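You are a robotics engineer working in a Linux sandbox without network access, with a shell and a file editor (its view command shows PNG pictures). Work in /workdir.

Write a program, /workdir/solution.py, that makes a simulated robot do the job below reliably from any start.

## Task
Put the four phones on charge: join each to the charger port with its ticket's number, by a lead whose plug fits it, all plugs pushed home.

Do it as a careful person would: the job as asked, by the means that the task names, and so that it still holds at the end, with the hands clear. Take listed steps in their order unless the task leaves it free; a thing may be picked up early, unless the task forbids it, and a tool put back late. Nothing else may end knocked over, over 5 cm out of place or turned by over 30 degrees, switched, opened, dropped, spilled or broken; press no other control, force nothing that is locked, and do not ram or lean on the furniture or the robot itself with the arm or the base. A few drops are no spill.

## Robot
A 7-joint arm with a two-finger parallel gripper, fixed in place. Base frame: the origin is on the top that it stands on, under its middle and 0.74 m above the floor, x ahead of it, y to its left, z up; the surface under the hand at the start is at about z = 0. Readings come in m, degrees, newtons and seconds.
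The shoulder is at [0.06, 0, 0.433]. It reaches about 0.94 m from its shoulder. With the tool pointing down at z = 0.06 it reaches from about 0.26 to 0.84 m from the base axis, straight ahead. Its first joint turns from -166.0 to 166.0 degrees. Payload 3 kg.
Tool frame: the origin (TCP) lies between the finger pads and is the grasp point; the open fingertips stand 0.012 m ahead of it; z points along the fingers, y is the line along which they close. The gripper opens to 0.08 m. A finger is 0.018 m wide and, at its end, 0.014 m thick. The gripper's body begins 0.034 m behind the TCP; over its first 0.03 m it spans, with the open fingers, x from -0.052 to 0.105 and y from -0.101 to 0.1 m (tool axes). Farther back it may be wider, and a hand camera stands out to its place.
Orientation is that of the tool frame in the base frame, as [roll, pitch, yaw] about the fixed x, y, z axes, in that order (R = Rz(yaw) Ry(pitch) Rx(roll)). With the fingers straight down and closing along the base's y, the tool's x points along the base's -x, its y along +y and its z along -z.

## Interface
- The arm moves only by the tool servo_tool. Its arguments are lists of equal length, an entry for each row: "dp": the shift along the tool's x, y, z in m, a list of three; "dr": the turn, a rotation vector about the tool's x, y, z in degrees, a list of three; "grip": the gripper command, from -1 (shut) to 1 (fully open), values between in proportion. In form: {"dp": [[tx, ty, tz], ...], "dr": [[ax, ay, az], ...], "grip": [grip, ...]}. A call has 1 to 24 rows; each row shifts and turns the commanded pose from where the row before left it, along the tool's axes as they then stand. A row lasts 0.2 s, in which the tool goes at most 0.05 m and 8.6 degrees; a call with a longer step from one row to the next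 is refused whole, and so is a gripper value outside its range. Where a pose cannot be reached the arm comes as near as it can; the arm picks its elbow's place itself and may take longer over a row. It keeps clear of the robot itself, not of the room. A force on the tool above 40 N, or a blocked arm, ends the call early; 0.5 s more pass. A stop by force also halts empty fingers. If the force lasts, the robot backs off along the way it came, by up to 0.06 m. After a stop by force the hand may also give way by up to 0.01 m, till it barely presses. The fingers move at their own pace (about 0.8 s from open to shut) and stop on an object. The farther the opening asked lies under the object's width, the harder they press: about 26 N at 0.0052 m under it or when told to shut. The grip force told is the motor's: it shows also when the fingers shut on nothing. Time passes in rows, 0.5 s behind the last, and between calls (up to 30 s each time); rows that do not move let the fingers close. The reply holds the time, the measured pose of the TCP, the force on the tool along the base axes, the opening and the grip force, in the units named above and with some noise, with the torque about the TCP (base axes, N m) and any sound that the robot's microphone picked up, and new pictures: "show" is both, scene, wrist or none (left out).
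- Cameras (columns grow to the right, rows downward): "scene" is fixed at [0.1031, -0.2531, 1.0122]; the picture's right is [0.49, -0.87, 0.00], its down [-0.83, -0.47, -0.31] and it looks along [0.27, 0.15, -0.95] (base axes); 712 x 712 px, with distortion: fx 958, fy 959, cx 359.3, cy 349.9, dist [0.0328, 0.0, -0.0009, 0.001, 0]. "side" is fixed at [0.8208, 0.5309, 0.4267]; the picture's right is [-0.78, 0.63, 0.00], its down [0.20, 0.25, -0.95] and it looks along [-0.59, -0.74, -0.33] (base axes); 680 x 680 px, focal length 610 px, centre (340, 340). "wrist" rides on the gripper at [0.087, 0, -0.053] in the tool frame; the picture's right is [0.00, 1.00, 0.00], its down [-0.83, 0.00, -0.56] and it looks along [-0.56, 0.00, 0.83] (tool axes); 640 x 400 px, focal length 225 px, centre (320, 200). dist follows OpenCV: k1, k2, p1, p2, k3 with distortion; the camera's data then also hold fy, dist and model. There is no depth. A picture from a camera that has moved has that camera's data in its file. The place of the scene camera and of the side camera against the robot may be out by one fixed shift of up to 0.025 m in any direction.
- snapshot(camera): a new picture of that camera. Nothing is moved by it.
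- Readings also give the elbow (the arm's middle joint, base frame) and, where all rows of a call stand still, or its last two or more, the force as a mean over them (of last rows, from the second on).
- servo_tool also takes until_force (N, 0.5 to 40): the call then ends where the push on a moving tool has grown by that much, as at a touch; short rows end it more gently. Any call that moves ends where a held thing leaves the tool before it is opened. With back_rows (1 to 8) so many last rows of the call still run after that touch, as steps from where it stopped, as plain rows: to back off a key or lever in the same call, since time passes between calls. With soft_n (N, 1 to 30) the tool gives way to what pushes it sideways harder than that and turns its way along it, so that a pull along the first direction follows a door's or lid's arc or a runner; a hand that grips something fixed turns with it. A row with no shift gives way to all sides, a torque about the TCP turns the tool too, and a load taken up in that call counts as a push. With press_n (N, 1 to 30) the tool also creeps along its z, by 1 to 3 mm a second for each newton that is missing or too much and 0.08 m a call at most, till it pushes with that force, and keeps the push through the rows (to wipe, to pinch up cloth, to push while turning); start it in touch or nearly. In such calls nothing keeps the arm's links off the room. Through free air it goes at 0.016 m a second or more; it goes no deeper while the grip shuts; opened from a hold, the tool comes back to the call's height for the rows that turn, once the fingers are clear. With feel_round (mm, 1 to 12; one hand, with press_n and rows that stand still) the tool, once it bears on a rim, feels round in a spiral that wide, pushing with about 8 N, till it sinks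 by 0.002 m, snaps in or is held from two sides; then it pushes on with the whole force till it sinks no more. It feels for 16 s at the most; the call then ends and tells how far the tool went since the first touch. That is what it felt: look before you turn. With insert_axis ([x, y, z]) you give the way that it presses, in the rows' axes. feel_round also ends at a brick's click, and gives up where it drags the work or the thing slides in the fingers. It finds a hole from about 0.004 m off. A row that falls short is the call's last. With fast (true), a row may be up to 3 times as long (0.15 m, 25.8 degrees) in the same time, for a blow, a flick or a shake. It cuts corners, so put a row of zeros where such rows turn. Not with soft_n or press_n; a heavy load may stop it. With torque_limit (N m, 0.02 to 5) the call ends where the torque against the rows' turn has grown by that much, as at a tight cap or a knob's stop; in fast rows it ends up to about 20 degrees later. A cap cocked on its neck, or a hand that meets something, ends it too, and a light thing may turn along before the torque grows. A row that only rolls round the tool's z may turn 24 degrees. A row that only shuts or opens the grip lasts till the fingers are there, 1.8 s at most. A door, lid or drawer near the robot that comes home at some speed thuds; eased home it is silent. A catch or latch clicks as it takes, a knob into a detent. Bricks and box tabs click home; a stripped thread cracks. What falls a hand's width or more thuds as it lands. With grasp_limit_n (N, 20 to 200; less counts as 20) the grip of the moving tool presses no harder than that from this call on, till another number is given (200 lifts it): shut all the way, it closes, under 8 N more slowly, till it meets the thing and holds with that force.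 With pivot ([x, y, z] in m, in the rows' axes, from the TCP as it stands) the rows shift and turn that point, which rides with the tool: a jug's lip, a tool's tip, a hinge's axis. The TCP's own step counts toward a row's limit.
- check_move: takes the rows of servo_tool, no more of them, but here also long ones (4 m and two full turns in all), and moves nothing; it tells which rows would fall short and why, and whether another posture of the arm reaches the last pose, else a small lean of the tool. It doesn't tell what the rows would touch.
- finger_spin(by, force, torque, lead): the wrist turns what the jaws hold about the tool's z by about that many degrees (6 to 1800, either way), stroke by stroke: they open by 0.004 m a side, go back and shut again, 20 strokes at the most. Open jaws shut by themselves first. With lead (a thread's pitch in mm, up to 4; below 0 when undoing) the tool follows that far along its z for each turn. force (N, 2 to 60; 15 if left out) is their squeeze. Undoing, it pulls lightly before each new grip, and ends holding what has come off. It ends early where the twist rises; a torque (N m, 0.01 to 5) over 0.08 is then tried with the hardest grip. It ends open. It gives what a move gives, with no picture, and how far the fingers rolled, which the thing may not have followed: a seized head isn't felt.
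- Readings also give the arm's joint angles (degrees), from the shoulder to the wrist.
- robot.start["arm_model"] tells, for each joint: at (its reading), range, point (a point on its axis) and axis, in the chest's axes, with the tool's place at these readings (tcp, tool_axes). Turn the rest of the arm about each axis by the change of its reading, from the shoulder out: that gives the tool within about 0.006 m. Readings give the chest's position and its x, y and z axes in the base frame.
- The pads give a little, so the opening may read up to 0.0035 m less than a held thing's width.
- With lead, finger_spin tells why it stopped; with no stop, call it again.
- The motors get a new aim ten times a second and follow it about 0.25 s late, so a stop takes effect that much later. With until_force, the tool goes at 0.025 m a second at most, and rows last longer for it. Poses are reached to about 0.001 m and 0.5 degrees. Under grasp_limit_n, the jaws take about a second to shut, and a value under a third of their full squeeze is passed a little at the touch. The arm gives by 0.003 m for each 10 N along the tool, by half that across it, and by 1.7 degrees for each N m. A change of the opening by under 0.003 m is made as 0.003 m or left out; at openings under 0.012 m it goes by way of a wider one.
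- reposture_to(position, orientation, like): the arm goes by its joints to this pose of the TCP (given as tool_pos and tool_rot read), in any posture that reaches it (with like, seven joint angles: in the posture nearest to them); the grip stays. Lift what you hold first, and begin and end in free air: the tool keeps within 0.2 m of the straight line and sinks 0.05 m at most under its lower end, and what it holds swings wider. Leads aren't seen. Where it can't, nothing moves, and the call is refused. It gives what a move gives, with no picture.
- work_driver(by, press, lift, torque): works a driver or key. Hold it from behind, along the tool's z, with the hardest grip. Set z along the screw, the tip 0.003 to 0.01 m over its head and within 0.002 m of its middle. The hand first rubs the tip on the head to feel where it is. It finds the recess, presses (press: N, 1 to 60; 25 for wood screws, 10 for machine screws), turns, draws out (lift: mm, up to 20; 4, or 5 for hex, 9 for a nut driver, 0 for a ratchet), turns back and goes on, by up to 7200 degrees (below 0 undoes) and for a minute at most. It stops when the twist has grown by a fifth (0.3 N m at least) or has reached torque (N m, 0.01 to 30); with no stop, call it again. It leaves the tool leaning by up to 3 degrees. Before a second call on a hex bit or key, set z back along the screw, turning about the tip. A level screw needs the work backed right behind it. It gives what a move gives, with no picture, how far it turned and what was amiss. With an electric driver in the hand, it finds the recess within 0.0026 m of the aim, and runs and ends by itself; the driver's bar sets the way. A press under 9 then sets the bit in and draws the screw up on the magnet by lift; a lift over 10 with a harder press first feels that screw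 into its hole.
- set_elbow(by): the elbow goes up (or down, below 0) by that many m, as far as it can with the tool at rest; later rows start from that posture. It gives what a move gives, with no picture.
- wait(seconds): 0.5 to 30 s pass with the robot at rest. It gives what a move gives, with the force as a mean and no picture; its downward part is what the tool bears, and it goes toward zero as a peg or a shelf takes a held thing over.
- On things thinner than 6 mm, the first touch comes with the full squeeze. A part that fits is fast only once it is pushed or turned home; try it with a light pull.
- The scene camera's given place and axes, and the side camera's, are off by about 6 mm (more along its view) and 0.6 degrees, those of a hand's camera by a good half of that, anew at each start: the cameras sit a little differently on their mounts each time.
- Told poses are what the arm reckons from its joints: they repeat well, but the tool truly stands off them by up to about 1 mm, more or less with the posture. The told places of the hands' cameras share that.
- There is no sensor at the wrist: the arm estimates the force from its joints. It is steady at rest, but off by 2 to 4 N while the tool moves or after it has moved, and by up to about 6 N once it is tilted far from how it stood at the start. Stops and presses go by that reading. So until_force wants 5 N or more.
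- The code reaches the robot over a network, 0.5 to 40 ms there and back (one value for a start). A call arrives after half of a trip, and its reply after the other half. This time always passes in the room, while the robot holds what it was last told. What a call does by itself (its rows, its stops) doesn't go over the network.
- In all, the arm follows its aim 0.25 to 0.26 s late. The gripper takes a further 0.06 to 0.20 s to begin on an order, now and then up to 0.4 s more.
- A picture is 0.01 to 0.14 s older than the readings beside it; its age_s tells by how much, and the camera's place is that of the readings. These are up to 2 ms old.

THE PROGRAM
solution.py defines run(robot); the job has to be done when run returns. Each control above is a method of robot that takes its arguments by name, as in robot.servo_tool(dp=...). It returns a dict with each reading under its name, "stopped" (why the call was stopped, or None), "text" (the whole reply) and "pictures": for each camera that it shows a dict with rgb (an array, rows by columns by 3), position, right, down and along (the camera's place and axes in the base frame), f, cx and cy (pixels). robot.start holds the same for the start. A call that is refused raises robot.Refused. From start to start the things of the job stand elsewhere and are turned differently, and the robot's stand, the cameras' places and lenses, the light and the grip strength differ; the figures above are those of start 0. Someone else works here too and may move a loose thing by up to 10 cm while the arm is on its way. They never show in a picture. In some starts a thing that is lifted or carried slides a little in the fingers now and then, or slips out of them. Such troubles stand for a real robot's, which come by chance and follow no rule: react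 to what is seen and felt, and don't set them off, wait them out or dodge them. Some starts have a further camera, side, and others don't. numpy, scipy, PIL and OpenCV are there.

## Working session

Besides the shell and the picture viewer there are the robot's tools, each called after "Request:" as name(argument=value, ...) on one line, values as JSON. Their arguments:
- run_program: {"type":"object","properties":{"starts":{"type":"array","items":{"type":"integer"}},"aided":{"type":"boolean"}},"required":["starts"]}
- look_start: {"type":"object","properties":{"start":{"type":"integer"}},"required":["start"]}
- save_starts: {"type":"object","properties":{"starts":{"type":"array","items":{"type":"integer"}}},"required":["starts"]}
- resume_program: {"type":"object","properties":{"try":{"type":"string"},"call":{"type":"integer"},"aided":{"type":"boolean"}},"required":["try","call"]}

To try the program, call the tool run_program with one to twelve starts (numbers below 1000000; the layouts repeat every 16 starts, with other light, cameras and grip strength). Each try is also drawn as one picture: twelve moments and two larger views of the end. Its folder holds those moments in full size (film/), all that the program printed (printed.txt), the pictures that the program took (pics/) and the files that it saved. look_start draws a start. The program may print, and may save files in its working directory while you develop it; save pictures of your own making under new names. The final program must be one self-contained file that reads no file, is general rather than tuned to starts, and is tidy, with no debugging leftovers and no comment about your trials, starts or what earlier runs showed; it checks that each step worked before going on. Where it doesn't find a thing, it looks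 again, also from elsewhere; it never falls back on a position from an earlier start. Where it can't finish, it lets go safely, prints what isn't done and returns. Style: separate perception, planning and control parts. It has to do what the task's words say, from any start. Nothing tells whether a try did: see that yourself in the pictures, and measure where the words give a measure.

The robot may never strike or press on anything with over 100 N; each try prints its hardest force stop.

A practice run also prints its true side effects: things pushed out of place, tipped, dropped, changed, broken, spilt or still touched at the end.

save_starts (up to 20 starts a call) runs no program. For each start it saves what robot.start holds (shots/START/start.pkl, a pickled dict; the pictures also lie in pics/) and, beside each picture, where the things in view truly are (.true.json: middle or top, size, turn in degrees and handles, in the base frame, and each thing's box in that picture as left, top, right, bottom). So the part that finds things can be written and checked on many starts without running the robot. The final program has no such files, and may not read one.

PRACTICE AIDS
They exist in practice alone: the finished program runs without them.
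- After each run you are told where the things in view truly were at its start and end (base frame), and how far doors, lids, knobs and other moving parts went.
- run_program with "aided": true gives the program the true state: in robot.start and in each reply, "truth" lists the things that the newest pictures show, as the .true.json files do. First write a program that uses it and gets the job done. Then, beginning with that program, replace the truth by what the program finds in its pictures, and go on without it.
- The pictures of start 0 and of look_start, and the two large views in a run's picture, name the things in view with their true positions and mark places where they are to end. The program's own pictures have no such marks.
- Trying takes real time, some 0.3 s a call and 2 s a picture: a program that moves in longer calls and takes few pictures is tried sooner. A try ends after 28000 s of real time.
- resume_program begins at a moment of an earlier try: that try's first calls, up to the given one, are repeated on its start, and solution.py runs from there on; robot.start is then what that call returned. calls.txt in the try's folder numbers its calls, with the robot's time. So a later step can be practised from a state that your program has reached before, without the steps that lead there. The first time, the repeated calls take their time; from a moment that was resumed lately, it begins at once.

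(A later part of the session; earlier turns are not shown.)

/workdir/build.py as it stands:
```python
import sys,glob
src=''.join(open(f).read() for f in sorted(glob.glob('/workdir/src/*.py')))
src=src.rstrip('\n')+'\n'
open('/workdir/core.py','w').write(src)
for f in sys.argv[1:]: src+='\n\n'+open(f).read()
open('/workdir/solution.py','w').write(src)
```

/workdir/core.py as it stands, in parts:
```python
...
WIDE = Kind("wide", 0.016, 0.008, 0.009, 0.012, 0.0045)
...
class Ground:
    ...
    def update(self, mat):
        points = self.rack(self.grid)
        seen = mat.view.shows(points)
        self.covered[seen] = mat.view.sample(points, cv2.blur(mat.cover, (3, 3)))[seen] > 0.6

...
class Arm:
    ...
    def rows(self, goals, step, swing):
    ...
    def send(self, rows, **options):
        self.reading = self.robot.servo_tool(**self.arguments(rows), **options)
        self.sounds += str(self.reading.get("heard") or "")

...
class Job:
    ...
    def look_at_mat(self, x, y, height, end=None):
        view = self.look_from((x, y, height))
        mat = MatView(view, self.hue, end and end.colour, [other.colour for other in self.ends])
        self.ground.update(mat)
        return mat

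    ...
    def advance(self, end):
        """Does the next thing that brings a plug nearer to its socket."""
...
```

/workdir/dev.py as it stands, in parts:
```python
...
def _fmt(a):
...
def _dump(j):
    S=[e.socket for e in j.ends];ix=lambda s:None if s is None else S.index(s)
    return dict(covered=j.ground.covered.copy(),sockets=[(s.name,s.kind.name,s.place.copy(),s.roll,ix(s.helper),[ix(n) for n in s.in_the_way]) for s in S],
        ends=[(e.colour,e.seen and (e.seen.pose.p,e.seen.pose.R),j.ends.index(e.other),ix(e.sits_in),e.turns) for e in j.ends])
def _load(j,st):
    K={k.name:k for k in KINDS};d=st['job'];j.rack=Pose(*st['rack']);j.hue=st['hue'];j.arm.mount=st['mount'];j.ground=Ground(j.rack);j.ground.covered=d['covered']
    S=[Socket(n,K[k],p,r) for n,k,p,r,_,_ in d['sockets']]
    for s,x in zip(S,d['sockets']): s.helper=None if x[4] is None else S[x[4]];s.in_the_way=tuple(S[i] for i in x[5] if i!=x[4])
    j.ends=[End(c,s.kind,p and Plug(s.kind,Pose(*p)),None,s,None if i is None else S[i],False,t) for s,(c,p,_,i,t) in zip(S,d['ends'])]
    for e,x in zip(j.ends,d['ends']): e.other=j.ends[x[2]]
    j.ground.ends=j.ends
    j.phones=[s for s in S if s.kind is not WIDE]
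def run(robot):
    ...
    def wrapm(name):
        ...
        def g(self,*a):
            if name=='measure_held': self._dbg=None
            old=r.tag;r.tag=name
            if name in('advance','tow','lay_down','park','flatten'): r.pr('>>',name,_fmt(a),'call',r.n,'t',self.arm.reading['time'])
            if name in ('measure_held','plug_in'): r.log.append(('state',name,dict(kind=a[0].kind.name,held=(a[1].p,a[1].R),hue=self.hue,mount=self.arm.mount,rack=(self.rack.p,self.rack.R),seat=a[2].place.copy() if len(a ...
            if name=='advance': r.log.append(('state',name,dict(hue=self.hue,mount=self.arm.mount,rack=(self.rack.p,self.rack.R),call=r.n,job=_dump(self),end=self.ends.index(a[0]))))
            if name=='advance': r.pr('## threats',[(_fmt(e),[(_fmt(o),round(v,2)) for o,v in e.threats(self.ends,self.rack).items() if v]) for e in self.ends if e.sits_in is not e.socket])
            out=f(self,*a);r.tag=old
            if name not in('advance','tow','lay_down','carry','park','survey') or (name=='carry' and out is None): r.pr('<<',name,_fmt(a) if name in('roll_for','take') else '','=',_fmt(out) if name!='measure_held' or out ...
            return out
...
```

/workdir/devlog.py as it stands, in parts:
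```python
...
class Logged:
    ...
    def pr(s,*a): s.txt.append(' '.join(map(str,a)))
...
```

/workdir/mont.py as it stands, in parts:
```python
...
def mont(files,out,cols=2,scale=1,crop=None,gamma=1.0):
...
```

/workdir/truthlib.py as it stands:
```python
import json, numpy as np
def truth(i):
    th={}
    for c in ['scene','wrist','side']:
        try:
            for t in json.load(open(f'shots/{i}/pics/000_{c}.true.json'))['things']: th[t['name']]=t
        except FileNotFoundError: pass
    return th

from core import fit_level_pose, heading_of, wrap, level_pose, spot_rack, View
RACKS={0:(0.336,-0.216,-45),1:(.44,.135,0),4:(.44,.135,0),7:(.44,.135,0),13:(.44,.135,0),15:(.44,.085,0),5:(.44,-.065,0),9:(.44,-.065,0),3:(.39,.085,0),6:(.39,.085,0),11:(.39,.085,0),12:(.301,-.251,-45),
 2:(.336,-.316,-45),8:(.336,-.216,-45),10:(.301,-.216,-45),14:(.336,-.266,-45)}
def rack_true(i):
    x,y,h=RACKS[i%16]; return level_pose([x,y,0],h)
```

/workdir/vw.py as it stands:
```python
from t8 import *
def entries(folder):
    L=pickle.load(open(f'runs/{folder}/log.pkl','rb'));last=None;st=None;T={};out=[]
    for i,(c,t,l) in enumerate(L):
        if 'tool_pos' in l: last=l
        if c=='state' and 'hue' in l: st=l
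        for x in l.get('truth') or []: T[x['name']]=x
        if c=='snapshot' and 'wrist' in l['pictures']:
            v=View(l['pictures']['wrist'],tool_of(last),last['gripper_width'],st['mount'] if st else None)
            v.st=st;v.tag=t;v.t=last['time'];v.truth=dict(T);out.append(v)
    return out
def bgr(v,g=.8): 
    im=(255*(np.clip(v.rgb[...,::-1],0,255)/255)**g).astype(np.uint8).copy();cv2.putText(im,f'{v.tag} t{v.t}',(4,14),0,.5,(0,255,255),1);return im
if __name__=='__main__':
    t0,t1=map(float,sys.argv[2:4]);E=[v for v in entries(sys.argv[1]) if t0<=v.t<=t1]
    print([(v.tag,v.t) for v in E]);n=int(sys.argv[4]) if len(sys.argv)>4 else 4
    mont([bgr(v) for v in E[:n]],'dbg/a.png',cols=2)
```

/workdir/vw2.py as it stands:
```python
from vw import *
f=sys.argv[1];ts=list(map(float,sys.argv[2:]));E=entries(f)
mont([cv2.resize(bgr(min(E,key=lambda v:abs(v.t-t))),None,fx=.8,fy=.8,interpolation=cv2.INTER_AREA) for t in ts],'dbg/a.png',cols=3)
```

```bash
cd /workdir; cat src/d_plugs.py
```

```text
# ======================================================================================
# Perception: plugs and cords
# ======================================================================================

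def mat_hue(views, rack):
    """log(blue / red) of the mat under this light, as the hand camera sees it."""
    grid = rack(plane_grid(np.array([0.0, 0.13, 0.0]), X, Y, (0.25, 0.1), 0.004))
    colours = np.concatenate([view.sample(grid)[view.shows(grid)] for view in views])
    return float(np.median(np.log((colours[:, 2] + 3) / (colours[:, 0] + 3))))


class MatView:
    """A view of the blue mat: its colours over the mat's, and how far a lead covers each pixel.

    Given the colour of one lead among the colours of all, foreign marks the other leads and their rims.
    """

    def __init__(self, view, hue, colour=None, colours=()):
        self.view = view
        rgb = cv2.GaussianBlur(view.rgb, (0, 0), 0.5) + 3
        smooth = cv2.GaussianBlur(rgb, (0, 0), 1.0)
        likeness = np.clip((np.log(smooth[..., 2] / smooth[..., 0]) - hue + 0.27) / 0.12, 0, 1)
        sunk = smooth[..., 1] < 0.7 * cv2.morphologyEx(smooth[..., 1], cv2.MORPH_CLOSE, np.ones((13, 13)))
        weight = cv2.erode((likeness * view.open_ground * ~sunk).astype(np.float32), np.ones((3, 3))) + 1e-6
        layers = np.dstack([rgb * weight[..., None], weight])
        total = sum(share * cv2.GaussianBlur(layers, (0, 0), sigma) for sigma, share in ((3.5, 1.0), (14, 0.08)))
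        self.tint = rgb / (total[..., :3] / total[..., 3:])
        cover = 1 - (self.tint[..., 2] - 0.67 * self.tint[..., 0]) / 0.33
        glare = np.minimum((rgb[..., 0] - 200) / 40, 1.0)
        self.cover = np.maximum(cover / np.maximum(cv2.dilate(cover, np.ones((5, 5))), 1.0), glare)
        self.foreign = np.zeros_like(cover)
        if colour is not None:
            gaps = np.linalg.norm(colour_of(self.tint)[..., None, :] - np.vstack([colour, *colours]), axis=-1)
            core = (self.cover > 0.6) & (gaps.min(-1) < gaps[..., 0] - 0.8)
            core = cv2.morphologyEx(core.astype(np.float32), cv2.MORPH_OPEN, np.ones((2, 2)))
            self.foreign = cv2.dilate(core, cv2.getStructuringElement(cv2.MORPH_ELLIPSE, (5, 5)))


def colour_of(tint):
    """Lightness and hue, scaled so that sightings of one lead lie within about SAME_COLOUR."""
    return np.stack([np.sqrt(tint[..., 1]) / 0.1, np.arcsinh(10 * np.log(tint[..., 2] / tint[..., 1])) / 0.25], -1)


SAME_COLOUR = 2.6


@dataclass
class Plug:
    """A plug as seen: quality is the share of the picture around it that its outline explains."""
    kind: Kind
    pose: Pose
    colour: np.ndarray = None
    quality: float = 0.0

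    @property
    def middle(self):
        return self.pose(-X * BODY_LENGTH / 2)


def plug_outline(kind, x, y, slope_x=0.0, slope_y=0.0):
    """How far rays pass outside the tip and outside the rest; they cross the plug's level at x, y."""
    def part(rear, front, width, thickness):
        rounded = np.where(width == thickness, width, 0.4 * np.minimum(width, thickness))
        seen = width + rounded * (np.sqrt(1 + slope_y ** 2) - 1) + (thickness - rounded) * np.abs(slope_y)
        side = np.abs(y) - seen / 2
        end = np.maximum(rear - x, x - front) - 0.4 * thickness * np.abs(slope_x)
        return np.maximum(side, end)

    relief = np.interp(x, (-TAIL_LENGTH - 0.002, -TAIL_LENGTH, -BODY_LENGTH), (CORD_WIDTH, 0.0045, 0.006))
    rest = np.minimum(part(-BODY_LENGTH, 0.0, kind.width, kind.thickness), part(-1.0, -0.01, relief, relief))
    return part(-0.005, kind.tip_length, kind.tip_width, kind.tip_thickness), rest


def fit_plug(mat, kind, guess, rear=-0.046, front=0.03):
    """The level plug near the guess whose outline fits best between rear and front."""
    view = mat.view
    box = view.project(guess([(x, y, 0) for x in (rear, front) for y in (-0.015, 0.015)]))
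    low, high = np.floor(box.min(0)).astype(int), np.ceil(box.max(0)).astype(int)
    pixels = np.stack(np.meshgrid(np.arange(max(low[0], 0), min(high[0], view.rgb.shape[1])),
                                  np.arange(max(low[1], 0), min(high[1], view.rgb.shape[0]))), -1).reshape(-1, 2)
    pixel_size = np.linalg.norm(guess.p - view.pose.p) / view.focal[0]

    def crossing(pose):
        ray, eye = rays @ pose.R, pose.inverse()(view.pose.p)
        slope = ray[:, :2] / np.minimum(ray[:, 2:], -0.2)
        return (*(eye[:2] - slope * eye[2]).T, *slope.T)

    def moved(values):
        return guess * level_pose([0.004 * values[3], 0.004 * values[4], 0.0], 12 * values[5])

    def error(model, rest=0.0):
        gap = model - cover
        return np.where(gap < 0, 1 - 0.75 * strange, 1.0) * gap + 0.18 * strange * rest

    def misfit(values, blur):
        tip, rest = (expit(-1.7 * d / blur) for d in plug_outline(kind, *crossing(moved(values))))
        ground, tip_cover, rest_cover = values[:3] + (0.0, 0.9, 0.85)
        model = ground + (rest_cover - ground) * rest + (tip_cover - ground) * np.maximum(tip - rest, 0)
        return np.concatenate([error(model, rest) / 0.2, values * (10, 10, 10, 3, 3, 3)])

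    rays = view.rays(pixels)
    x, y = crossing(guess)[:2]
    keep = (x > rear) & (x < front) & (np.abs(y) < 0.014) & (view.open_ground[pixels[:, 1], pixels[:, 0]] > 0)
    if keep.sum() * pixel_size ** 2 < 0.013 * (front - rear):
        return Plug(kind, guess)
    (columns, rows), rays = pixels[keep].T, rays[keep]
    cover, strange = mat.cover[rows, columns], mat.foreign[rows, columns]
    values = np.zeros(6)
    for blur in (max(0.0015, pixel_size), pixel_size):
        result = least_squares(misfit, values, loss="soft_l1", args=(blur,), max_nfev=12, ftol=1e-3)
        values = result.x
    pose = moved(values)
    left, whole = (np.sum(np.minimum(e ** 2, 1.0)) for e in (result.fun[:len(cover)] * 0.2, error(values[0])))
    top = pose(plane_grid(np.array([-0.011, 0.0, 0.003]), X, Y, (0.009, 0.001), 0.001))
    colour = colour_of(np.median(view.sample(top, mat.tint).reshape(-1, 3), 0))
    return Plug(kind, pose, colour, 1 - left / whole)


def plug_templates(kinds, step):
    """For each kind and heading, weights that answer to a plug whose body lies in their middle."""
    offsets = plane_grid(np.zeros(3), X, Y, (0.03, 0.03), step)
    for kind, heading in itertools.product(kinds, range(0, 360, 10)):
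        x, y, _ = np.moveaxis(offsets @ turn(Z, heading) - X * BODY_LENGTH / 2, -1, 0)
        gap = np.where(x > -0.04, np.minimum(*plug_outline(kind, x, y)), 1.0)
        zones = (((gap < 0) & (x > 0), 0.15), ((gap < 0) & (x <= -BODY_LENGTH), 0.1),
                 ((gap < 0) & (x <= 0) & (x > -BODY_LENGTH) & (np.abs(y) > 0.002), 0.75),
                 ((gap > 0.002) & (gap < 0.006) & (x > -0.028), -1.0))
        yield heading, sum(zone * share / zone.sum() for zone, share in zones).astype(np.float32)


def is_whole(mat, plug):
    """Whether all of the plug is in sight, with a body as broad as it should be and bare mat near it."""
    corners = plug.pose([(x, y, 0) for x in (-TAIL_LENGTH, plug.kind.tip_length) for y in (-0.004, 0.004)])
    half, along = plug.kind.width / 2, np.linspace(-0.019, -0.003, 5)
    body, beside = (mat.view.sample(plug.pose([[(x, y, 0) for x in along] for y in asides]), mat.cover)
                    for asides in ((0.0014 - half, 0.0, half - 0.0014), np.outer((-1, 1), (0.012, 0.017, 0.022)).flat))
    return (mat.view.shows(corners).all() and min(body.mean(1).min(), body.mean(0).min()) > 0.42
            and np.mean(beside < 0.4) > 0.3)


def find_plugs(mat, rack, kinds):
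    """The loose plugs of these kinds on the mat under the camera, but for those that are marked as foreign."""
    x, y, height = rack.inverse()(mat.view.pose.p)
    grid = plane_grid(np.array([x, y, 0.004]), X, Y, (0.95 * height, 0.7 * height), 0.001)
    seen = mat.view.shows(rack(grid)) & (grid[..., 1] > 0.005)
    cover = mat.view.sample(rack(grid), np.clip(mat.cover, 0, 1) * (1 - 0.65 * mat.foreign))
    cover = np.where(seen, cover, 0.3).astype(np.float32)
    best, headings = np.zeros_like(cover), np.zeros_like(cover)
    for heading, template in plug_templates(kinds, 0.001):
        score = cv2.filter2D(cover, -1, template) * seen
        headings[score > best] = heading
        best = np.maximum(best, score)
    plugs = []
    for row, column in np.argwhere((best > 0.33) & (best == ndimage.maximum_filter(best, 15))):
        middle = rack * level_pose(grid[row, column], headings[row, column])
        for options, flips, least in ((kinds[:1], (0,), 0.25), (kinds, (0, 180), 0.5), (kinds, (0,), 0.58)):
            guesses = [middle * level_pose(np.zeros(3), flip) * level_pose(X * BODY_LENGTH / 2, 0) for flip in flips]
            plug = max((fit_plug(mat, kind, guess) for kind in options for guess in guesses),
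                       key=lambda fit: fit.quality - 0.03 * (fit.kind not in KINDS))
            middle = Pose(plug.middle, plug.pose.R)
            if plug.quality < least:
                break
        else:
            plugs.append(plug)
    return distinct(plug for plug in plugs if is_whole(mat, plug))


def distinct(plugs):
    """Of several sightings at one place, the best."""
    kept = []
    for plug in sorted(plugs, key=lambda plug: -plug.quality):
        if all(np.linalg.norm(plug.middle - other.middle) > 0.009 for other in kept):
            kept.append(plug)
    return kept


def is_home(mat, kind, seat):
    """Whether the rear of a plug, seen against the mat, is where it is when the plug is home at seat."""
    plug = fit_plug(mat, kind, seat, -TAIL_LENGTH - 0.002, -0.012)
    ahead, aside, _ = seat.inverse()(plug.pose(-X * BODY_LENGTH)) + X * BODY_LENGTH
    return plug.quality > 0.6 and -0.0022 < ahead < 0.004 and abs(aside) < 0.003


def cord_stub(pose):
    """The first points of the cord behind a plug, if it ran straight."""
    return pose(-(TAIL_LENGTH + CORD_STEP * np.arange(-1, 7))[:, None] * X) * (1, 1, 0) + Z * 0.002


def trace_cord(mat, start, colour):
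    """Points on the mat along a cord of this colour: those of start, and on as far as it can be followed."""
    view, points, doubt = mat.view, list(start), 0
    bends = np.radians(np.arange(-24, 25, 3))[:, None] + np.radians([-14, -7, 0, 7, 14])[:, None, None] * np.arange(4)
    while len(points) * CORD_STEP < CORD_LENGTH - 0.02 and doubt < 5:
        angles = np.radians(heading_of(points[-1] - points[-2])) + bends.reshape(-1, 4)
        ahead = np.stack([np.cos(angles), np.sin(angles), 0 * angles], -1)
        arcs = points[-1] + np.cumsum(ahead * CORD_STEP, 1)
        middle, left, right = (np.clip(view.sample(arcs + np.cross(Z, ahead) * side, mat.cover), 0, 1)
                               for side in (0.0, 0.0042, -0.0042))
        alike = np.exp(-np.sum((colour_of(view.sample(arcs, mat.tint)) - colour) ** 2, -1) / SAME_COLOUR ** 2)
        ridge = (middle - (left + right) / 3) * (0.05 + 0.95 * alike) * view.shows(arcs)
        best = np.argmax(ridge @ (1.5, 1.0, 0.8, 0.6) - 0.5 * np.abs(bends.reshape(-1, 4)).mean(1))
        doubt = doubt + 1 if ridge[best, 0] < 0.18 else 0
        points.append(arcs[best, 0])
    return np.array(points[:len(points) - doubt])


def held_roll(view, kind, held):
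    """How far a plug in the fingers is rolled from held: the roll at which its cross edges are sharpest."""
    middle, half = kind.tip_length / 2, (kind.tip_width / 2 - 0.001, kind.tip_length / 2 + 0.007)
    grid = plane_grid(np.array([middle, 0.0, 0.001]), Y, X, half, 0.0003)

    def sharpness(roll):
        points = (view.tool * held * Pose(np.zeros(3), turn(X, roll)))(grid)
        return np.sum(np.diff(np.log(view.sample(points) + 15).mean(1), axis=0) ** 2)

    return max(np.arange(-45, 45.1, 0.5), key=sharpness)
```

```bash
cd /workdir; python3 vw2.py 018_start64 15 20 96 100 104 114 119 138 160 195 276 555
```

```text
(no output)
```

View /workdir/dbg/a.png

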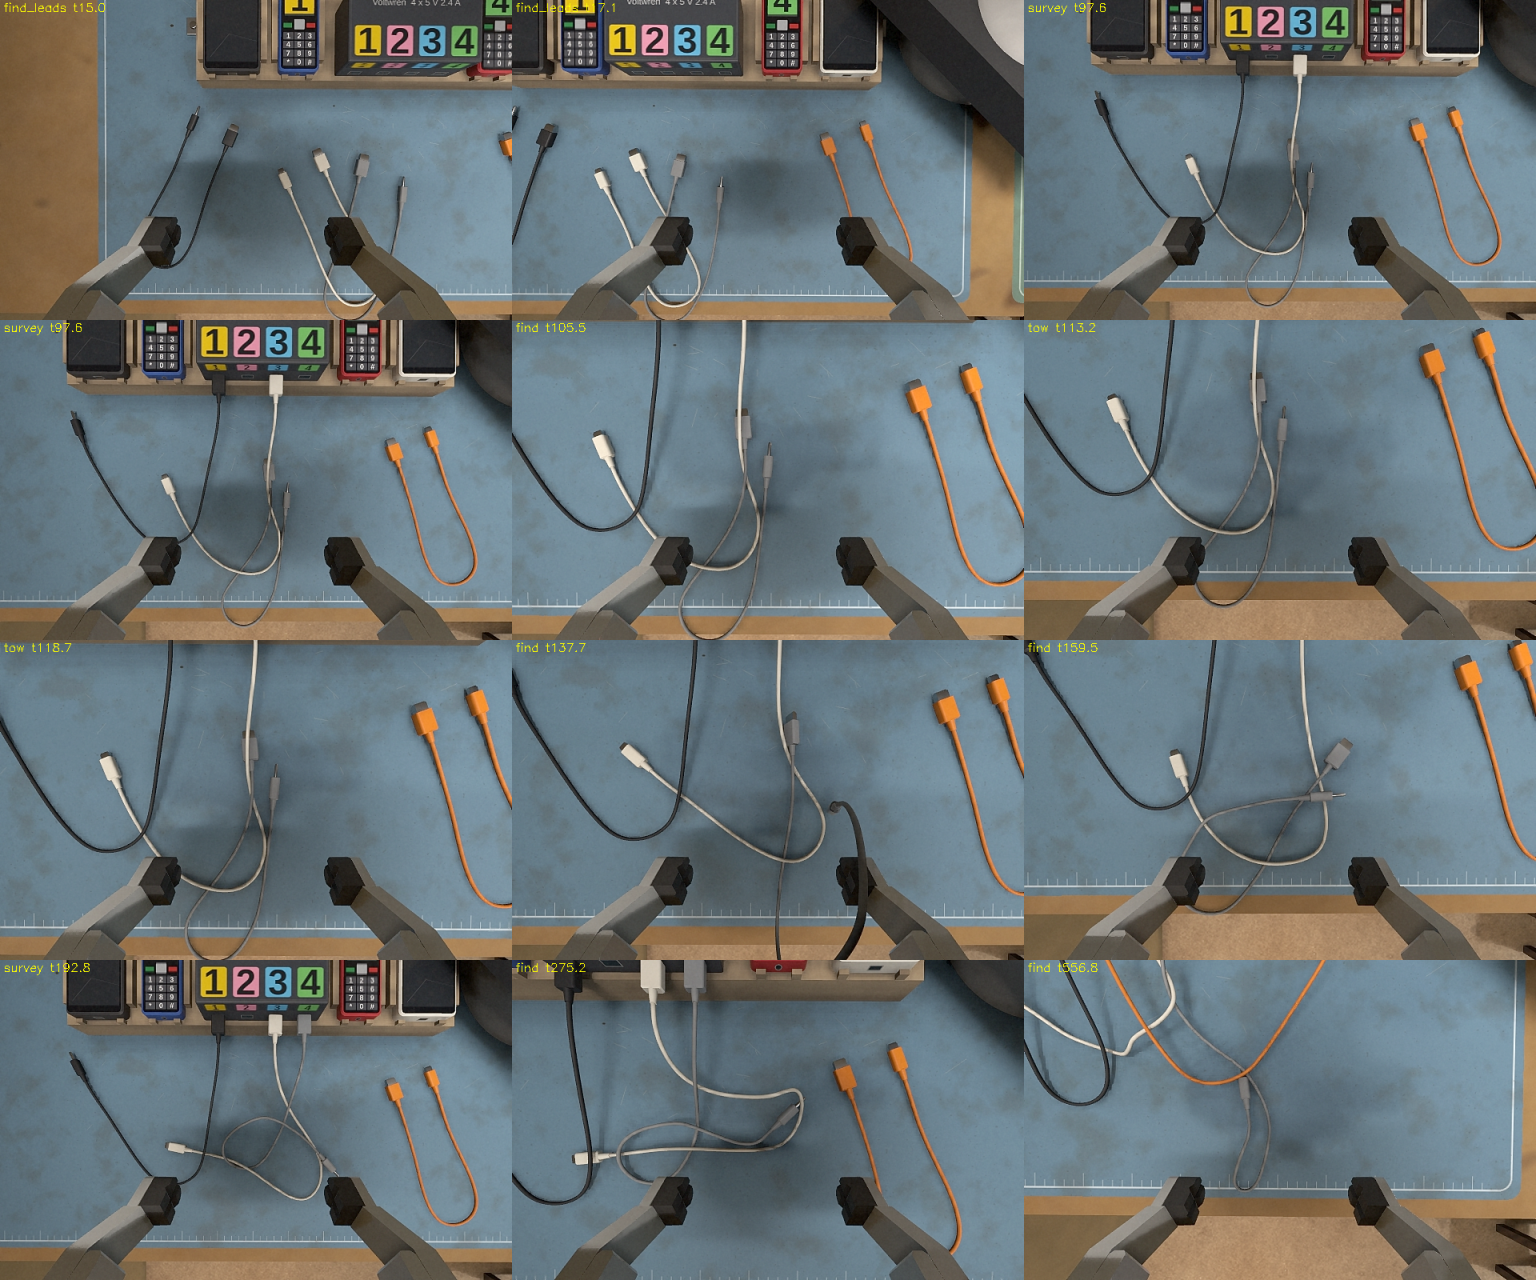

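```bash
cd /workdir; grep '## threats' runs/018_start64/log.txt | head -3 | sed 's/np.float64//g'; cat t33.py; cat t32.py; OMP_NUM_THREADS=1 python3 t32.py
```

```text
## threats [('End(wide,[11, -4])', [('End(round,[11, -4])', (0.55))]), ('End(round,[11, -4])', []), ('End(wide,[14, -6])', [('End(round,[11, -4])', (0.25))]), ('End(flat,[14, -6])', [('End(wide,[7, -4])', (0.75))]), ('End(wide,[7, -4])', [('End(wide,[14, -6])', (0.95)), ('End(flat,[14, -6])', (0.33))]), ('End(round,[7, -4])', [('End(flat,[14, -6])', (0.83))]), ('End(wide,[10, -12])', [('End(wide,[11, -4])', (0.22)), ('End(round,[11, -4])', (0.66))]), ('End(flat,[10, -12])', [('End(wide,[10, -12])', (0.77))])]
## threats [('End(wide,[11, -4])', [('End(round,[11, -4])', (0.55))]), ('End(round,[11, -4])', []), ('End(flat,[14, -6])', [('End(wide,[11, -4])', (0.88)), ('End(wide,[7, -4])', (0.45))]), ('End(wide,[7, -4])', [('End(flat,[14, -6])', (0.33))]), ('End(round,[7, -4])', [('End(flat,[14, -6])', (0.85))]), ('End(wide,[10, -12])', [('End(wide,[11, -4])', (0.23)), ('End(round,[11, -4])', (0.67))]), ('End(flat,[10, -12])', [('End(wide,[10, -12])', (0.76))])]
## threats [('End(wide,[11, -4])', [('End(round,[11, -4])', (0.55))]), ('End(round,[11, -4])', []), ('End(flat,[14, -6])', [('End(wide,[11, -4])', (0.42))]), ('End(round,[7, -4])', [('End(flat,[14, -6])', (0.55))]), ('End(wide,[10, -12])', [('End(wide,[11, -4])', (0.9)), ('End(round,[11, -4])', (0.68))]), ('End(flat,[10, -12])', [('End(wide,[10, -12])', (0.77))])]
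import sys,pickle
from core import *
from mont import mont
from t7 import tool_of
exec(open('dev.py').read().split('def run(robot)')[0].replace('_run=run',''))
class J: pass
ims=[]
for f in sys.argv[1:]:
    L=pickle.load(open(f'runs/{f}/log.pkl','rb'));last=None
    for c,t,l in L:
        if 'tool_pos' in l:last=l
        if c=='state' and t=='advance': st=l
        if c=='snapshot' and t=='survey' and len(ims)<16:
            j=J();j.arm=J();_load(j,st);e=j.ends[st['end']]
            v=View(l['pictures']['wrist'],tool_of(last),last['gripper_width'],st['mount'])
            g=j.rack(plane_grid(np.array([0.0,0.12,0.01]),-X,Y,(0.28,0.13),0.0015));im=np.ascontiguousarray(v.sample(g)[...,::-1].astype(np.uint8))
            for p in j.rack.inverse()(e.coming_cord(j.rack)): cv2.circle(im,(int((0.28-p[0])/.0015),int((p[1]+.01)/.0015)),1,(0,255,0),-1)
            cv2.putText(im,f[-2:]+' '+_fmt(e),(2,12),0,.4,(0,255,255),1);ims.append(im)
mont(ims,'dbg/a.png',cols=4)
# simulate the greedy order on the true initial layouts
from core import *
from truthlib import *
import json
def plan(i,roll):
    T=truth(i);rack=rack_true(i)
    bp=T.get('black customer phone');
    if bp: rack=level_pose(np.array(bp['centre'])*(1,1,0)-rack.R@(0.197,-0.069,0),heading_of(rack.R[:,0]))
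    ph=[Socket(n,k,np.array([x,0,SOCKET_Z])) for n,k,(x,_) in zip(('black','blue','red','white'),(FLAT,ROUND,ROUND,FLAT),CRADLES)]
    po=[Socket('p%d'%(n+1),WIDE,np.array([PORT_X[n],0,PORT_Z])) for n in (2,0,3,1)]
    ph[3].roll=-roll;plan_help(ph[3],ph,rack)
    ends=[]
    for c,k in(('black',ROUND),('white',FLAT),('grey',ROUND),('orange',FLAT)):
        pair=[]
        for kk in(k,WIDE):
            t=T.get(f'{c} {kk.name} plug');seen=None
            if t:
                P=level_pose(t['centre'],t['yaw']+90);seen=Plug(kk,P*level_pose(X*((TAIL_LENGTH+kk.tip_length)/2-kk.tip_length),0))
            e=End(np.zeros(2),kk,seen);e.n=c[0]+kk.name[0];pair.append(e)
        pair[0].other,pair[1].other=pair[1],pair[0];ends.append(pair[0])
    try: ends=share_out(ends,ph,po,rack)
    except Exception as e: print(i,'missing');return
    G=Ground(rack);G.covered[:]=False;G.covered[0,0]=True;G.ends=ends;out=[]
    while (e:=next_end(ends,rack)):
        th={o:v for o,v in e.threats(ends,rack).items() if v>0}
        c=[o for o,v in th.items() if v>.4 and o.parkings<2]
        if c:
            o=c[0];o.parkings+=1;s=G.free_spots(o,o.seen.middle)[0];out.append(f'PARK({o.n} {np.round(o.place(rack)[:2]*1000)}->{np.round(rack.inverse()(s)[:2]*1000)})');o.seen=Plug(o.kind,level_pose(s-rack.R[:,1]*.011,heading_of(-rack.R[:,1])));continue
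        out.append(e.n+''.join(f'[{o.n} {v:.1f}]' for o,v in th.items()));e.sits_in=e.socket
    print(i,[s.name for s in ph[3].in_the_way],' '.join(out))
for i in range(16): plan(i,38 if i in(3,6,11,2,10,12,14) else 22)
0 [] ww[gr 0.2] bw[wf 0.3] PARK(gr [-37. 151.]->[-92. 104.]) gw gr ow of wf br
1 [] gw gr ww ow of PARK(wf [ 49. 138.]->[164. 104.]) bw wf br
2 ['red'] gw[gr 0.2] ww bw ow of gr wf[br 0.1] br
3 ['red'] ww gw[ow 0.0] ow of[gr 0.0] wf gr bw br
4 [] gw gr ww ow of wf bw br
5 [] ww gw ow gr of PARK(br [194.  87.]->[220. 112.]) wf bw br
6 ['red'] gw ww ow of gr PARK(bw [155. 105.]->[76. 96.]) wf bw br
7 [] gw gr ww ow of wf bw br
8 [] ww gw gr ow of[wf 0.0] bw[wf 0.3] wf br
9 [] gw[gr 0.4] gr ww ow of wf bw br
10 ['red'] ww bw br ow gw of gr wf
11 ['red'] PARK(gr [-39. 125.]->[-92. 104.]) gw ww bw ow of gr wf br
12 ['red'] gw ww bw[wf 0.0] ow of gr wf br
13 [] PARK(gr [-53. 114.]->[-92.  72.]) gw gr ww bw ow of wf br
14 ['red'] ww ow gw of[gr 0.4] wf gr bw br
15 [] ww gw gr ow of PARK(wf [ 76. 125.]->[164. 104.]) bw br wf
```

```bash
cd /workdir; python3 - <<'E'
from vw import *
E=entries('018_start64')
mont([bgr(min(E,key=lambda v:abs(v.t-t))) for t in (123,137.7,281,297,300,315.7)],'dbg/a.png',cols=2)
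E
awk '/>> advance.*call 100 /,/>> advance.*call 123 /' runs/018_start64/log.txt | cut -c1-170 | tail -22;  awk '/>> advance.*call 231 /,/>> advance.*call 266 /' runs/018_start64/log.txt | cut -c1-170 | grep -v snapshot| tail -32
```

```text
## threats [('End(wide,[11, -4])', [('End(round,[11, -4])', np.float64(0.56))]), ('End(round,[11, -4])', []), ('End(flat,[14, -6])', [('End(wide,[11, -4])', np.float64(0.
102 find t 115.0 [0.4452, -0.0918, 0.0977] [180.0, -34.1, -135.4] F [0.4, 0.4, -0.6] w 0.0798  
103 find snapshot
<< find  = [mat,Plug(wide,[0.409, -0.127, 0.004],-130,q0.87)]
>> tow [End(wide,[11, -4]),Plug(wide,[0.409, -0.127, 0.004],-130,q0.87)] call 103 t 115.0
105 tow t 118.7 [0.4683, -0.0613, 0.0972] [-179.9, -33.9, -134.9] F [1.0, 0.0, 0.9] w 0.0798  
106 tow snapshot
108 tow t 120.5 [0.4995, -0.0112, 0.0979] [-179.8, -33.9, -134.9] F [0.1, -0.4, 0.0] w 0.0798  
109 tow snapshot
111 tow t 122.3 [0.5476, 0.0246, 0.0975] [179.8, -34.2, -135.2] F [0.5, -1.0, -0.5] w 0.0798  
112 tow snapshot
114 take t 124.5 [0.5193, -0.0053, 0.0429] [179.8, -5.8, -150.0] F [-0.8, 1.3, 1.0] w 0.0136  
115 touch_mat t 125.4 [0.5176, -0.0051, 0.0186] [-179.8, -6.0, -150.0] F [0.1, -0.9, 1.9] w 0.0136  
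116 touch_mat t 128.4 [0.5187, -0.0052, 0.0134] [-179.8, -6.0, -150.0] F [-0.5, -0.4, -0.2] w 0.0136  stopped in row 12: the force on the tool changed by as much as was a
<< touch_mat  = 0.0005
117 take t 129.1 [0.5188, -0.0052, 0.0134] [-179.8, -6.0, -150.0] F [-0.8, -0.4, -0.3] w 0.0136  
118 take t 130.0 [0.5188, -0.0052, 0.0134] [-179.8, -6.0, -150.0] F [-0.6, -0.4, -0.6] w 0.0021  
<< take [End(wide,[11, -4]),Grip(lean 6,h-150,along 30,cost 3.0),0.0005] = 0.0000
120 tow t 133.2 [0.498, -0.105, 0.0203] [-179.8, -6.0, -150.0] F [-1.7, -0.7, 0.2] w 0.0021  
121 tow t 134.1 [0.498, -0.1049, 0.0203] [-179.8, -6.0, -150.0] F [-1.6, -0.8, 0.1] w 0.0161  
123 tow t 136.0 [0.4985, -0.105, 0.2102] [-179.8, -5.9, -150.1] F [-0.8, 0.0, -0.1] w 0.0161  
>> advance [End(wide,[11, -4])] call 123 t 136.0
>> advance [End(round,[11, -4])] call 231 t 273.5
## threats [('End(round,[11, -4])', []), ('End(flat,[14, -6])', []), ('End(round,[7, -4])', [('End(flat,[14, -6])', np.float64(0.87))]), ('End(wide,[10, -12])', []), ('En
233 find t 275.2 [0.3775, -0.0224, 0.0969] [-179.7, -34.0, -135.1] F [0.7, 0.3, -1.9] w 0.0801  
<< find  = [mat,Plug(round,[0.331, -0.0395, 0.004],179,q0.79)]
>> tow [End(round,[11, -4]),Plug(round,[0.331, -0.0395, 0.004],179,q0.79)] call 234 t 275.2
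236 tow t 277.8 [0.4078, -0.0103, 0.0975] [-179.9, -34.1, -135.1] F [-1.1, -0.8, -1.2] w 0.0801  
239 tow t 279.7 [0.4336, -0.068, 0.0977] [-179.9, -34.1, -135.1] F [-0.1, -0.5, 0.1] w 0.0801  
242 take t 283.3 [0.418, -0.1123, 0.0426] [-179.9, -6.2, 142.0] F [-0.5, -0.5, -0.5] w 0.0143  
243 touch_mat t 284.2 [0.4173, -0.1125, 0.0195] [-179.9, -6.2, 142.1] F [-0.6, -0.1, 0.2] w 0.0143  
244 touch_mat t 286.9 [0.4173, -0.1123, 0.0134] [-179.9, -6.1, 142.1] F [-1.2, -0.3, 0.6] w 0.0143  stopped in row 11: the force on the tool changed by as much as was ask
<< touch_mat  = 0.0005
245 take t 287.6 [0.4173, -0.1123, 0.0134] [-179.9, -6.1, 142.1] F [-1.0, -0.3, 0.7] w 0.0143  
246 take t 288.5 [0.4171, -0.1124, 0.0134] [179.7, -5.9, 142.1] F [-2.2, -0.2, -0.4] w 0.0018  
<< take [End(round,[11, -4]),Grip(lean 6,h142,along 22,cost 3.0),0.0005] = 0.0000
248 tow t 291.7 [0.4078, -0.0141, 0.0197] [179.7, -5.9, 142.1] F [-0.2, -0.9, -0.1] w 0.0018  
249 tow t 292.6 [0.4077, -0.0141, 0.0196] [179.7, -5.9, 142.1] F [-0.2, -1.0, -0.5] w 0.0157  
251 tow t 294.6 [0.4081, -0.0136, 0.21] [179.7, -5.8, 142.1] F [0.1, 0.1, -1.3] w 0.0157  
>> advance [End(round,[11, -4])] call 251 t 294.6
## threats [('End(round,[11, -4])', []), ('End(flat,[14, -6])', []), ('End(round,[7, -4])', [('End(flat,[14, -6])', np.float64(0.87))]), ('End(wide,[10, -12])', [('End(ro
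253 find t 297.7 [0.3986, 0.001, 0.0971] [-180.0, -34.2, -135.2] F [0.0, -0.6, -1.3] w 0.0801  
256 find t 299.8 [0.4254, -0.0237, 0.0977] [-180.0, -34.2, -135.2] F [0.8, 0.7, -1.6] w 0.0801  
<< find  = [mat,Plug(round,[0.4082, -0.064, 0.004],-168,q0.66)]
259 take t 302.8 [0.4023, -0.0652, 0.0427] [179.9, -8.3, -154.2] F [-1.5, -1.9, 0.1] w 0.0213  
260 touch_mat t 303.7 [0.4026, -0.0648, 0.0203] [180.0, -7.8, -154.2] F [-0.7, -1.4, -0.8] w 0.0213  
261 touch_mat t 306.7 [0.4027, -0.0648, 0.0136] [180.0, -7.8, -154.2] F [-0.2, -0.7, 0.8] w 0.0213  stopped in row 13: the force on the tool changed by as much as was ask
<< touch_mat  = 0.0005
262 take t 307.4 [0.4027, -0.0648, 0.0137] [180.0, -7.8, -154.2] F [-0.2, -0.6, 0.5] w 0.0213  
263 take t 308.3 [0.4027, -0.0649, 0.0136] [180.0, -7.8, -154.2] F [-0.4, -1.2, 0.1] w 0.0018  
264 take t 309.4 [0.4027, -0.0649, 0.0137] [180.0, -7.8, -154.2] F [0.0, -0.8, 0.2] w 0.0217  
266 take t 311.3 [0.4018, -0.0643, 0.2098] [179.9, -7.7, -154.2] F [-0.4, -0.6, -1.7] w 0.0217  
<< take [End(round,[11, -4]),Grip(lean 8,h-154,at -5M,cost 8.8),0.0005] = None
>> advance [End(round,[11, -4])] call 266 t 311.3
```

View /workdir/dbg/a.png

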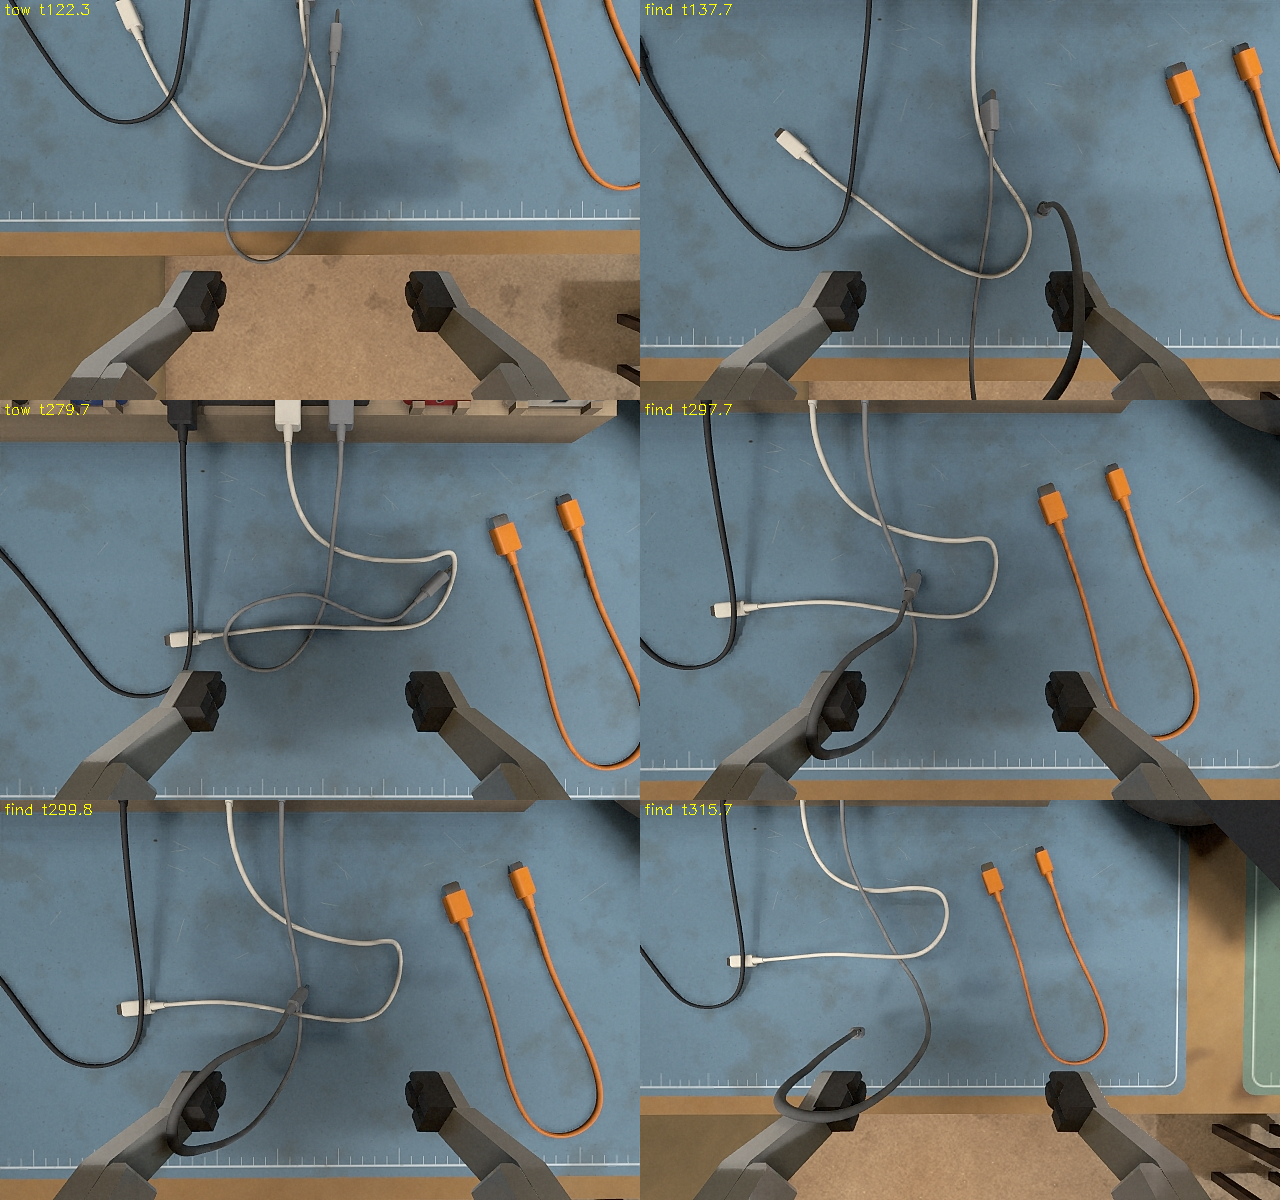

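```bash
cd /workdir; cat rs.py; cat devlog.py; cat > x10.py <<'E'
def experiment(job):
    a=job.arm;send=a.send
    def send2(rows,**o):
        if job.robot.tag in('tow',) and a.opening<0.03 and len(rows)>3:
            for k in range(0,len(rows),4):
                send(rows[k:k+4],**o);job.robot.snapshot(camera='wrist')
        else:
            send(rows,**o)
            if a.opening<0.03: job.robot.snapshot(camera='wrist')
    a.send=send2
    end=next(e for e in job.ends if e.kind is WIDE and abs(e.colour[0]-11)<1 and e.colour[1]>-7)
    job.advance(end)
    job.look_at_mat(0,0.12,0.22)
E
python3 rs.py 018_start64 100 x10.py
```

```text
import sys,pickle,os
L=pickle.load(open(f'runs/{sys.argv[1]}/log.pkl','rb'))
st=[l for c,t,l in L if c=='state' and l.get('call')==int(sys.argv[2])][0]
open('resume_state.py','w').write('RESUME='+repr(pickle.dumps(st))+'\n')
os.system('python3 build.py devlog.py dev.py resume_state.py '+' '.join(sys.argv[3:]))
import pickle as _pickle
class Logged:
    def __init__(s,robot):
        s.r=robot;s.start=robot.start;s.Refused=robot.Refused;s.log=[('start','',robot.start)];s.tag='';s.txt=[];s.npic=0;s.n=0
    def pr(s,*a): s.txt.append(' '.join(map(str,a)))
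    def __getattr__(s,name):
        f=getattr(s.r,name)
        def call(**k):
            l=f(**k);s.n+=1
            if name=='check_move':
                s.lastcheck=l['text'];return l
            s.log.append((name,s.tag,l))
            if 'tool_pos' in l and name!='snapshot':
                s.pr(s.n,s.tag,'t',l['time'],l['tool_pos'],l['tool_rot'],'F',l['wrist_force'],'w',l['gripper_width'],l.get('heard') or '',(l['stopped'] or '')[:70])
            else: s.pr(s.n,s.tag,name)
            return l
        return call
    def truth(s,name):
        for _,_,l in s.log[::-1]:
            for t in l.get('truth') or []:
                if t['name']==name: return t
    def save(s):
        _pickle.dump(s.log,open('log.pkl','wb'));open('log.txt','w').write('\n'.join(s.txt)+'\n')
```

Request:
resume_program(try="018_start64", call=100, aided=true)

```text
start 64: the program ran to its end; ended at 122 s after 11 calls; force stops 0; side effects: none; picture: runs/019_start64/film.png
truly, at the start (base frame, m): black charging lead middle [0.655, -0.286, 0.002]; black wide plug middle [0.534, -0.306, 0.004], turned 112.0 degrees; black round plug middle [0.553, -0.359, 0.004], turned 112.0 degrees; white charging lead middle [0.533, -0.089, 0.003]; white wide plug middle [0.467, -0.193, 0.004], turned 159.0 degrees; white flat plug middle [0.52, -0.21, 0.004], turned 159.0 degrees; grey charging lead middle [0.528, -0.054, 0.003]; grey wide plug middle [0.434, -0.148, 0.005], turned 122.0 degrees; grey round plug middle [0.416, -0.084, 0.004], turned 130.0 degrees; orange charging lead middle [0.289, 0.096, 0.002]; orange wide plug middle [0.265, -0.024, 0.004], turned 155.0 degrees; orange flat plug middle [0.214, 0.001, 0.004], turned 155.0 degrees; red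 customer phone middle [0.213, -0.172, 0.035], turned 135.0 degrees; blue customer phone middle [0.38, -0.339, 0.035], turned 135.0 degrees
truly, at the end (base frame, m): black charging lead middle [0.531, -0.21, 0.011]; black wide plug middle [0.38, -0.244, 0.039], turned 135.0 degrees; black round plug middle [0.551, -0.358, 0.004], turned 155.0 degrees; white charging lead middle [0.474, -0.107, 0.009]; white wide plug middle [0.332, -0.195, 0.038], turned 135.0 degrees; white flat plug middle [0.521, -0.21, 0.004], turned 158.0 degrees; grey charging lead middle [0.512, -0.042, 0.003]; grey wide plug middle [0.408, -0.126, 0.005], turned 141.0 degrees; grey round plug middle [0.416, -0.084, 0.004], turned 130.0 degrees; orange charging lead middle [0.289, 0.096, 0.002]; orange wide plug middle [0.265, -0.024, 0.004], turned 155.0 degrees; orange flat plug middle [0.214, 0.001, 0.004], turned 155.0 degrees; red customer phone middle [0.213, -0.172, 0.035], turned 135.0 degrees; blue customer phone middle [0.38, -0.339, 0.035], turned 135.0 degrees; white customer phone middle [0.148, -0.125, 0.035], turned 135.0 degrees; black customer phone middle [0.427, -0.404, 0.035], turned 135.0 degrees
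Not done: no plug is home in port 4, the phone with ticket 4, the phone with ticket 3, the phone with ticket 1, port 2, the phone with ticket 2.
```

```bash
cd /workdir; cut -c1-200 runs/019_start64/log.txt; sed -n 95,104p runs/018_start64/calls.txt | cut -c1-150
```

```text
>> advance [End(wide,[11, -4])] call 0 t 113.2
## threats [('End(wide,[11, -4])', [('End(round,[11, -4])', np.float64(0.56))]), ('End(round,[11, -4])', []), ('End(flat,[14, -6])', [('End(wide,[11, -4])', np.float64(0.42))]), ('End(round,[7, -4])',
>> park [End(round,[11, -4])] call 0 t 113.2
2 find t 114.5 [0.4559, -0.0462, 0.0983] [-180.0, -34.1, -135.4] F [-0.7, 0.5, -0.6] w 0.0798  
3 find snapshot
<< find  = [mat,Plug(round,[0.4188, -0.0828, 0.004],-140,q0.96)]
>> tow [End(round,[11, -4]),Plug(round,[0.4188, -0.0828, 0.004],-140,q0.96),1] call 3 t 114.5
5 tow t 118.1 [0.4841, -0.0236, 0.0978] [-180.0, -34.1, -135.4] F [0.8, 1.5, -1.4] w 0.0798  
6 tow snapshot
8  t 120.0 [0.4518, -0.0999, 0.1274] [179.9, -33.9, -135.3] F [-0.5, -0.5, -0.4] w 0.0798  
9  snapshot
10  t 120.8 [0.4518, -0.1007, 0.1276] [179.9, -34.0, -135.3] F [0.2, -0.7, -0.6] w 0.0798  
11  t 121.7 [0.4511, -0.1005, 0.1995] [179.9, -33.9, -135.3] F [0.7, 0.9, -1.0] w 0.0798  
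95 108.4 s check_move
96 109.8 s servo_tool
97 109.8 s snapshot
98 111.9 s check_move
99 113.2 s servo_tool
100 113.2 s snapshot
101 113.5 s check_move
102 115.0 s servo_tool
103 115.0 s snapshot
104 117.4 s check_move
```

```bash
cd /workdir; sed -i 's/job.advance(end)/job.bring_on(end,end.socket)/' x10.py; python3 - <<'E'
s=open('dev.py').read()
s=s.replace("ix(e.sits_in),e.turns) for e in j.ends])","ix(e.sits_in),e.turns) for e in j.ends],more=[dict(parkings=e.parkings,doubted=e.doubted,may_be_tilted=e.may_be_tilted,wipes=e.wipes,wiped_at=list(e.wiped_at),misses=list(e.misses)) for e in j.ends])")
s=s.replace("    j.ground.ends=j.ends\n","    for e,x in zip(j.ends,d.get('more',())): e.__dict__.update(x)\n    j.ground.ends=j.ends\n")
s=s.replace("if name=='advance': r.pr('## threats',[(_fmt(e),[(_fmt(o),round(v,2))","if name=='advance' and 0: r.pr('## threats',[(_fmt(e),[(_fmt(o),round(v,2))")
open('dev.py','w').write(s)
E
python3 rs.py 018_start64 100 x10.py
```

```text
(no output)
```

Request:
resume_program(try="018_start64", call=100, aided=true)

```text
start 64: the program ran to its end; ended at 141 s after 44 calls; force stops 0; side effects: none; picture: runs/020_start64/film.png
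truly, at the start (base frame, m): black charging lead middle [0.655, -0.286, 0.002]; black wide plug middle [0.534, -0.306, 0.004], turned 112.0 degrees; black round plug middle [0.553, -0.359, 0.004], turned 112.0 degrees; white charging lead middle [0.533, -0.089, 0.003]; white wide plug middle [0.467, -0.193, 0.004], turned 159.0 degrees; white flat plug middle [0.52, -0.21, 0.004], turned 159.0 degrees; grey charging lead middle [0.528, -0.054, 0.003]; grey wide plug middle [0.434, -0.148, 0.005], turned 122.0 degrees; grey round plug middle [0.416, -0.084, 0.004], turned 130.0 degrees; orange charging lead middle [0.289, 0.096, 0.002]; orange wide plug middle [0.265, -0.024, 0.004], turned 155.0 degrees; orange flat plug middle [0.214, 0.001, 0.004], turned 155.0 degrees; red customer phone middle [0.213, -0.172, 0.035], turned 135.0 degrees; blue customer phone middle [0.38, -0.339, 0.035], turned 135.0 degrees
truly, at the end (base frame, m): black charging lead middle [0.531, -0.21, 0.011]; black wide plug middle [0.38, -0.244, 0.039], turned 135.0 degrees; black round plug middle [0.551, -0.358, 0.004], turned 155.0 degrees; white charging lead middle [0.473, -0.107, 0.009]; white wide plug middle [0.332, -0.195, 0.038], turned 135.0 degrees; white flat plug middle [0.521, -0.21, 0.004], turned 158.0 degrees; grey charging lead middle [0.499, -0.087, 0.021]; grey wide plug middle [0.411, -0.129, 0.008], turned 142.0 degrees; grey round plug middle [0.373, -0.127, 0.007], turned -98.0 degrees; orange charging lead middle [0.289, 0.096, 0.002]; orange wide plug middle [0.265, -0.024, 0.004], turned 155.0 degrees; orange flat plug middle [0.214, 0.001, 0.004], turned 155.0 degrees; blue customer phone middle [0.38, -0.339, 0.035], turned 135.0 degrees; red customer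 phone middle [0.213, -0.172, 0.035], turned 135.0 degrees; black customer phone middle [0.427, -0.404, 0.035], turned 135.0 degrees; white customer phone middle [0.148, -0.125, 0.035], turned 135.0 degrees
Not done: no plug is home in port 4, the phone with ticket 4, the phone with ticket 3, the phone with ticket 1, port 2, the phone with ticket 2.
```

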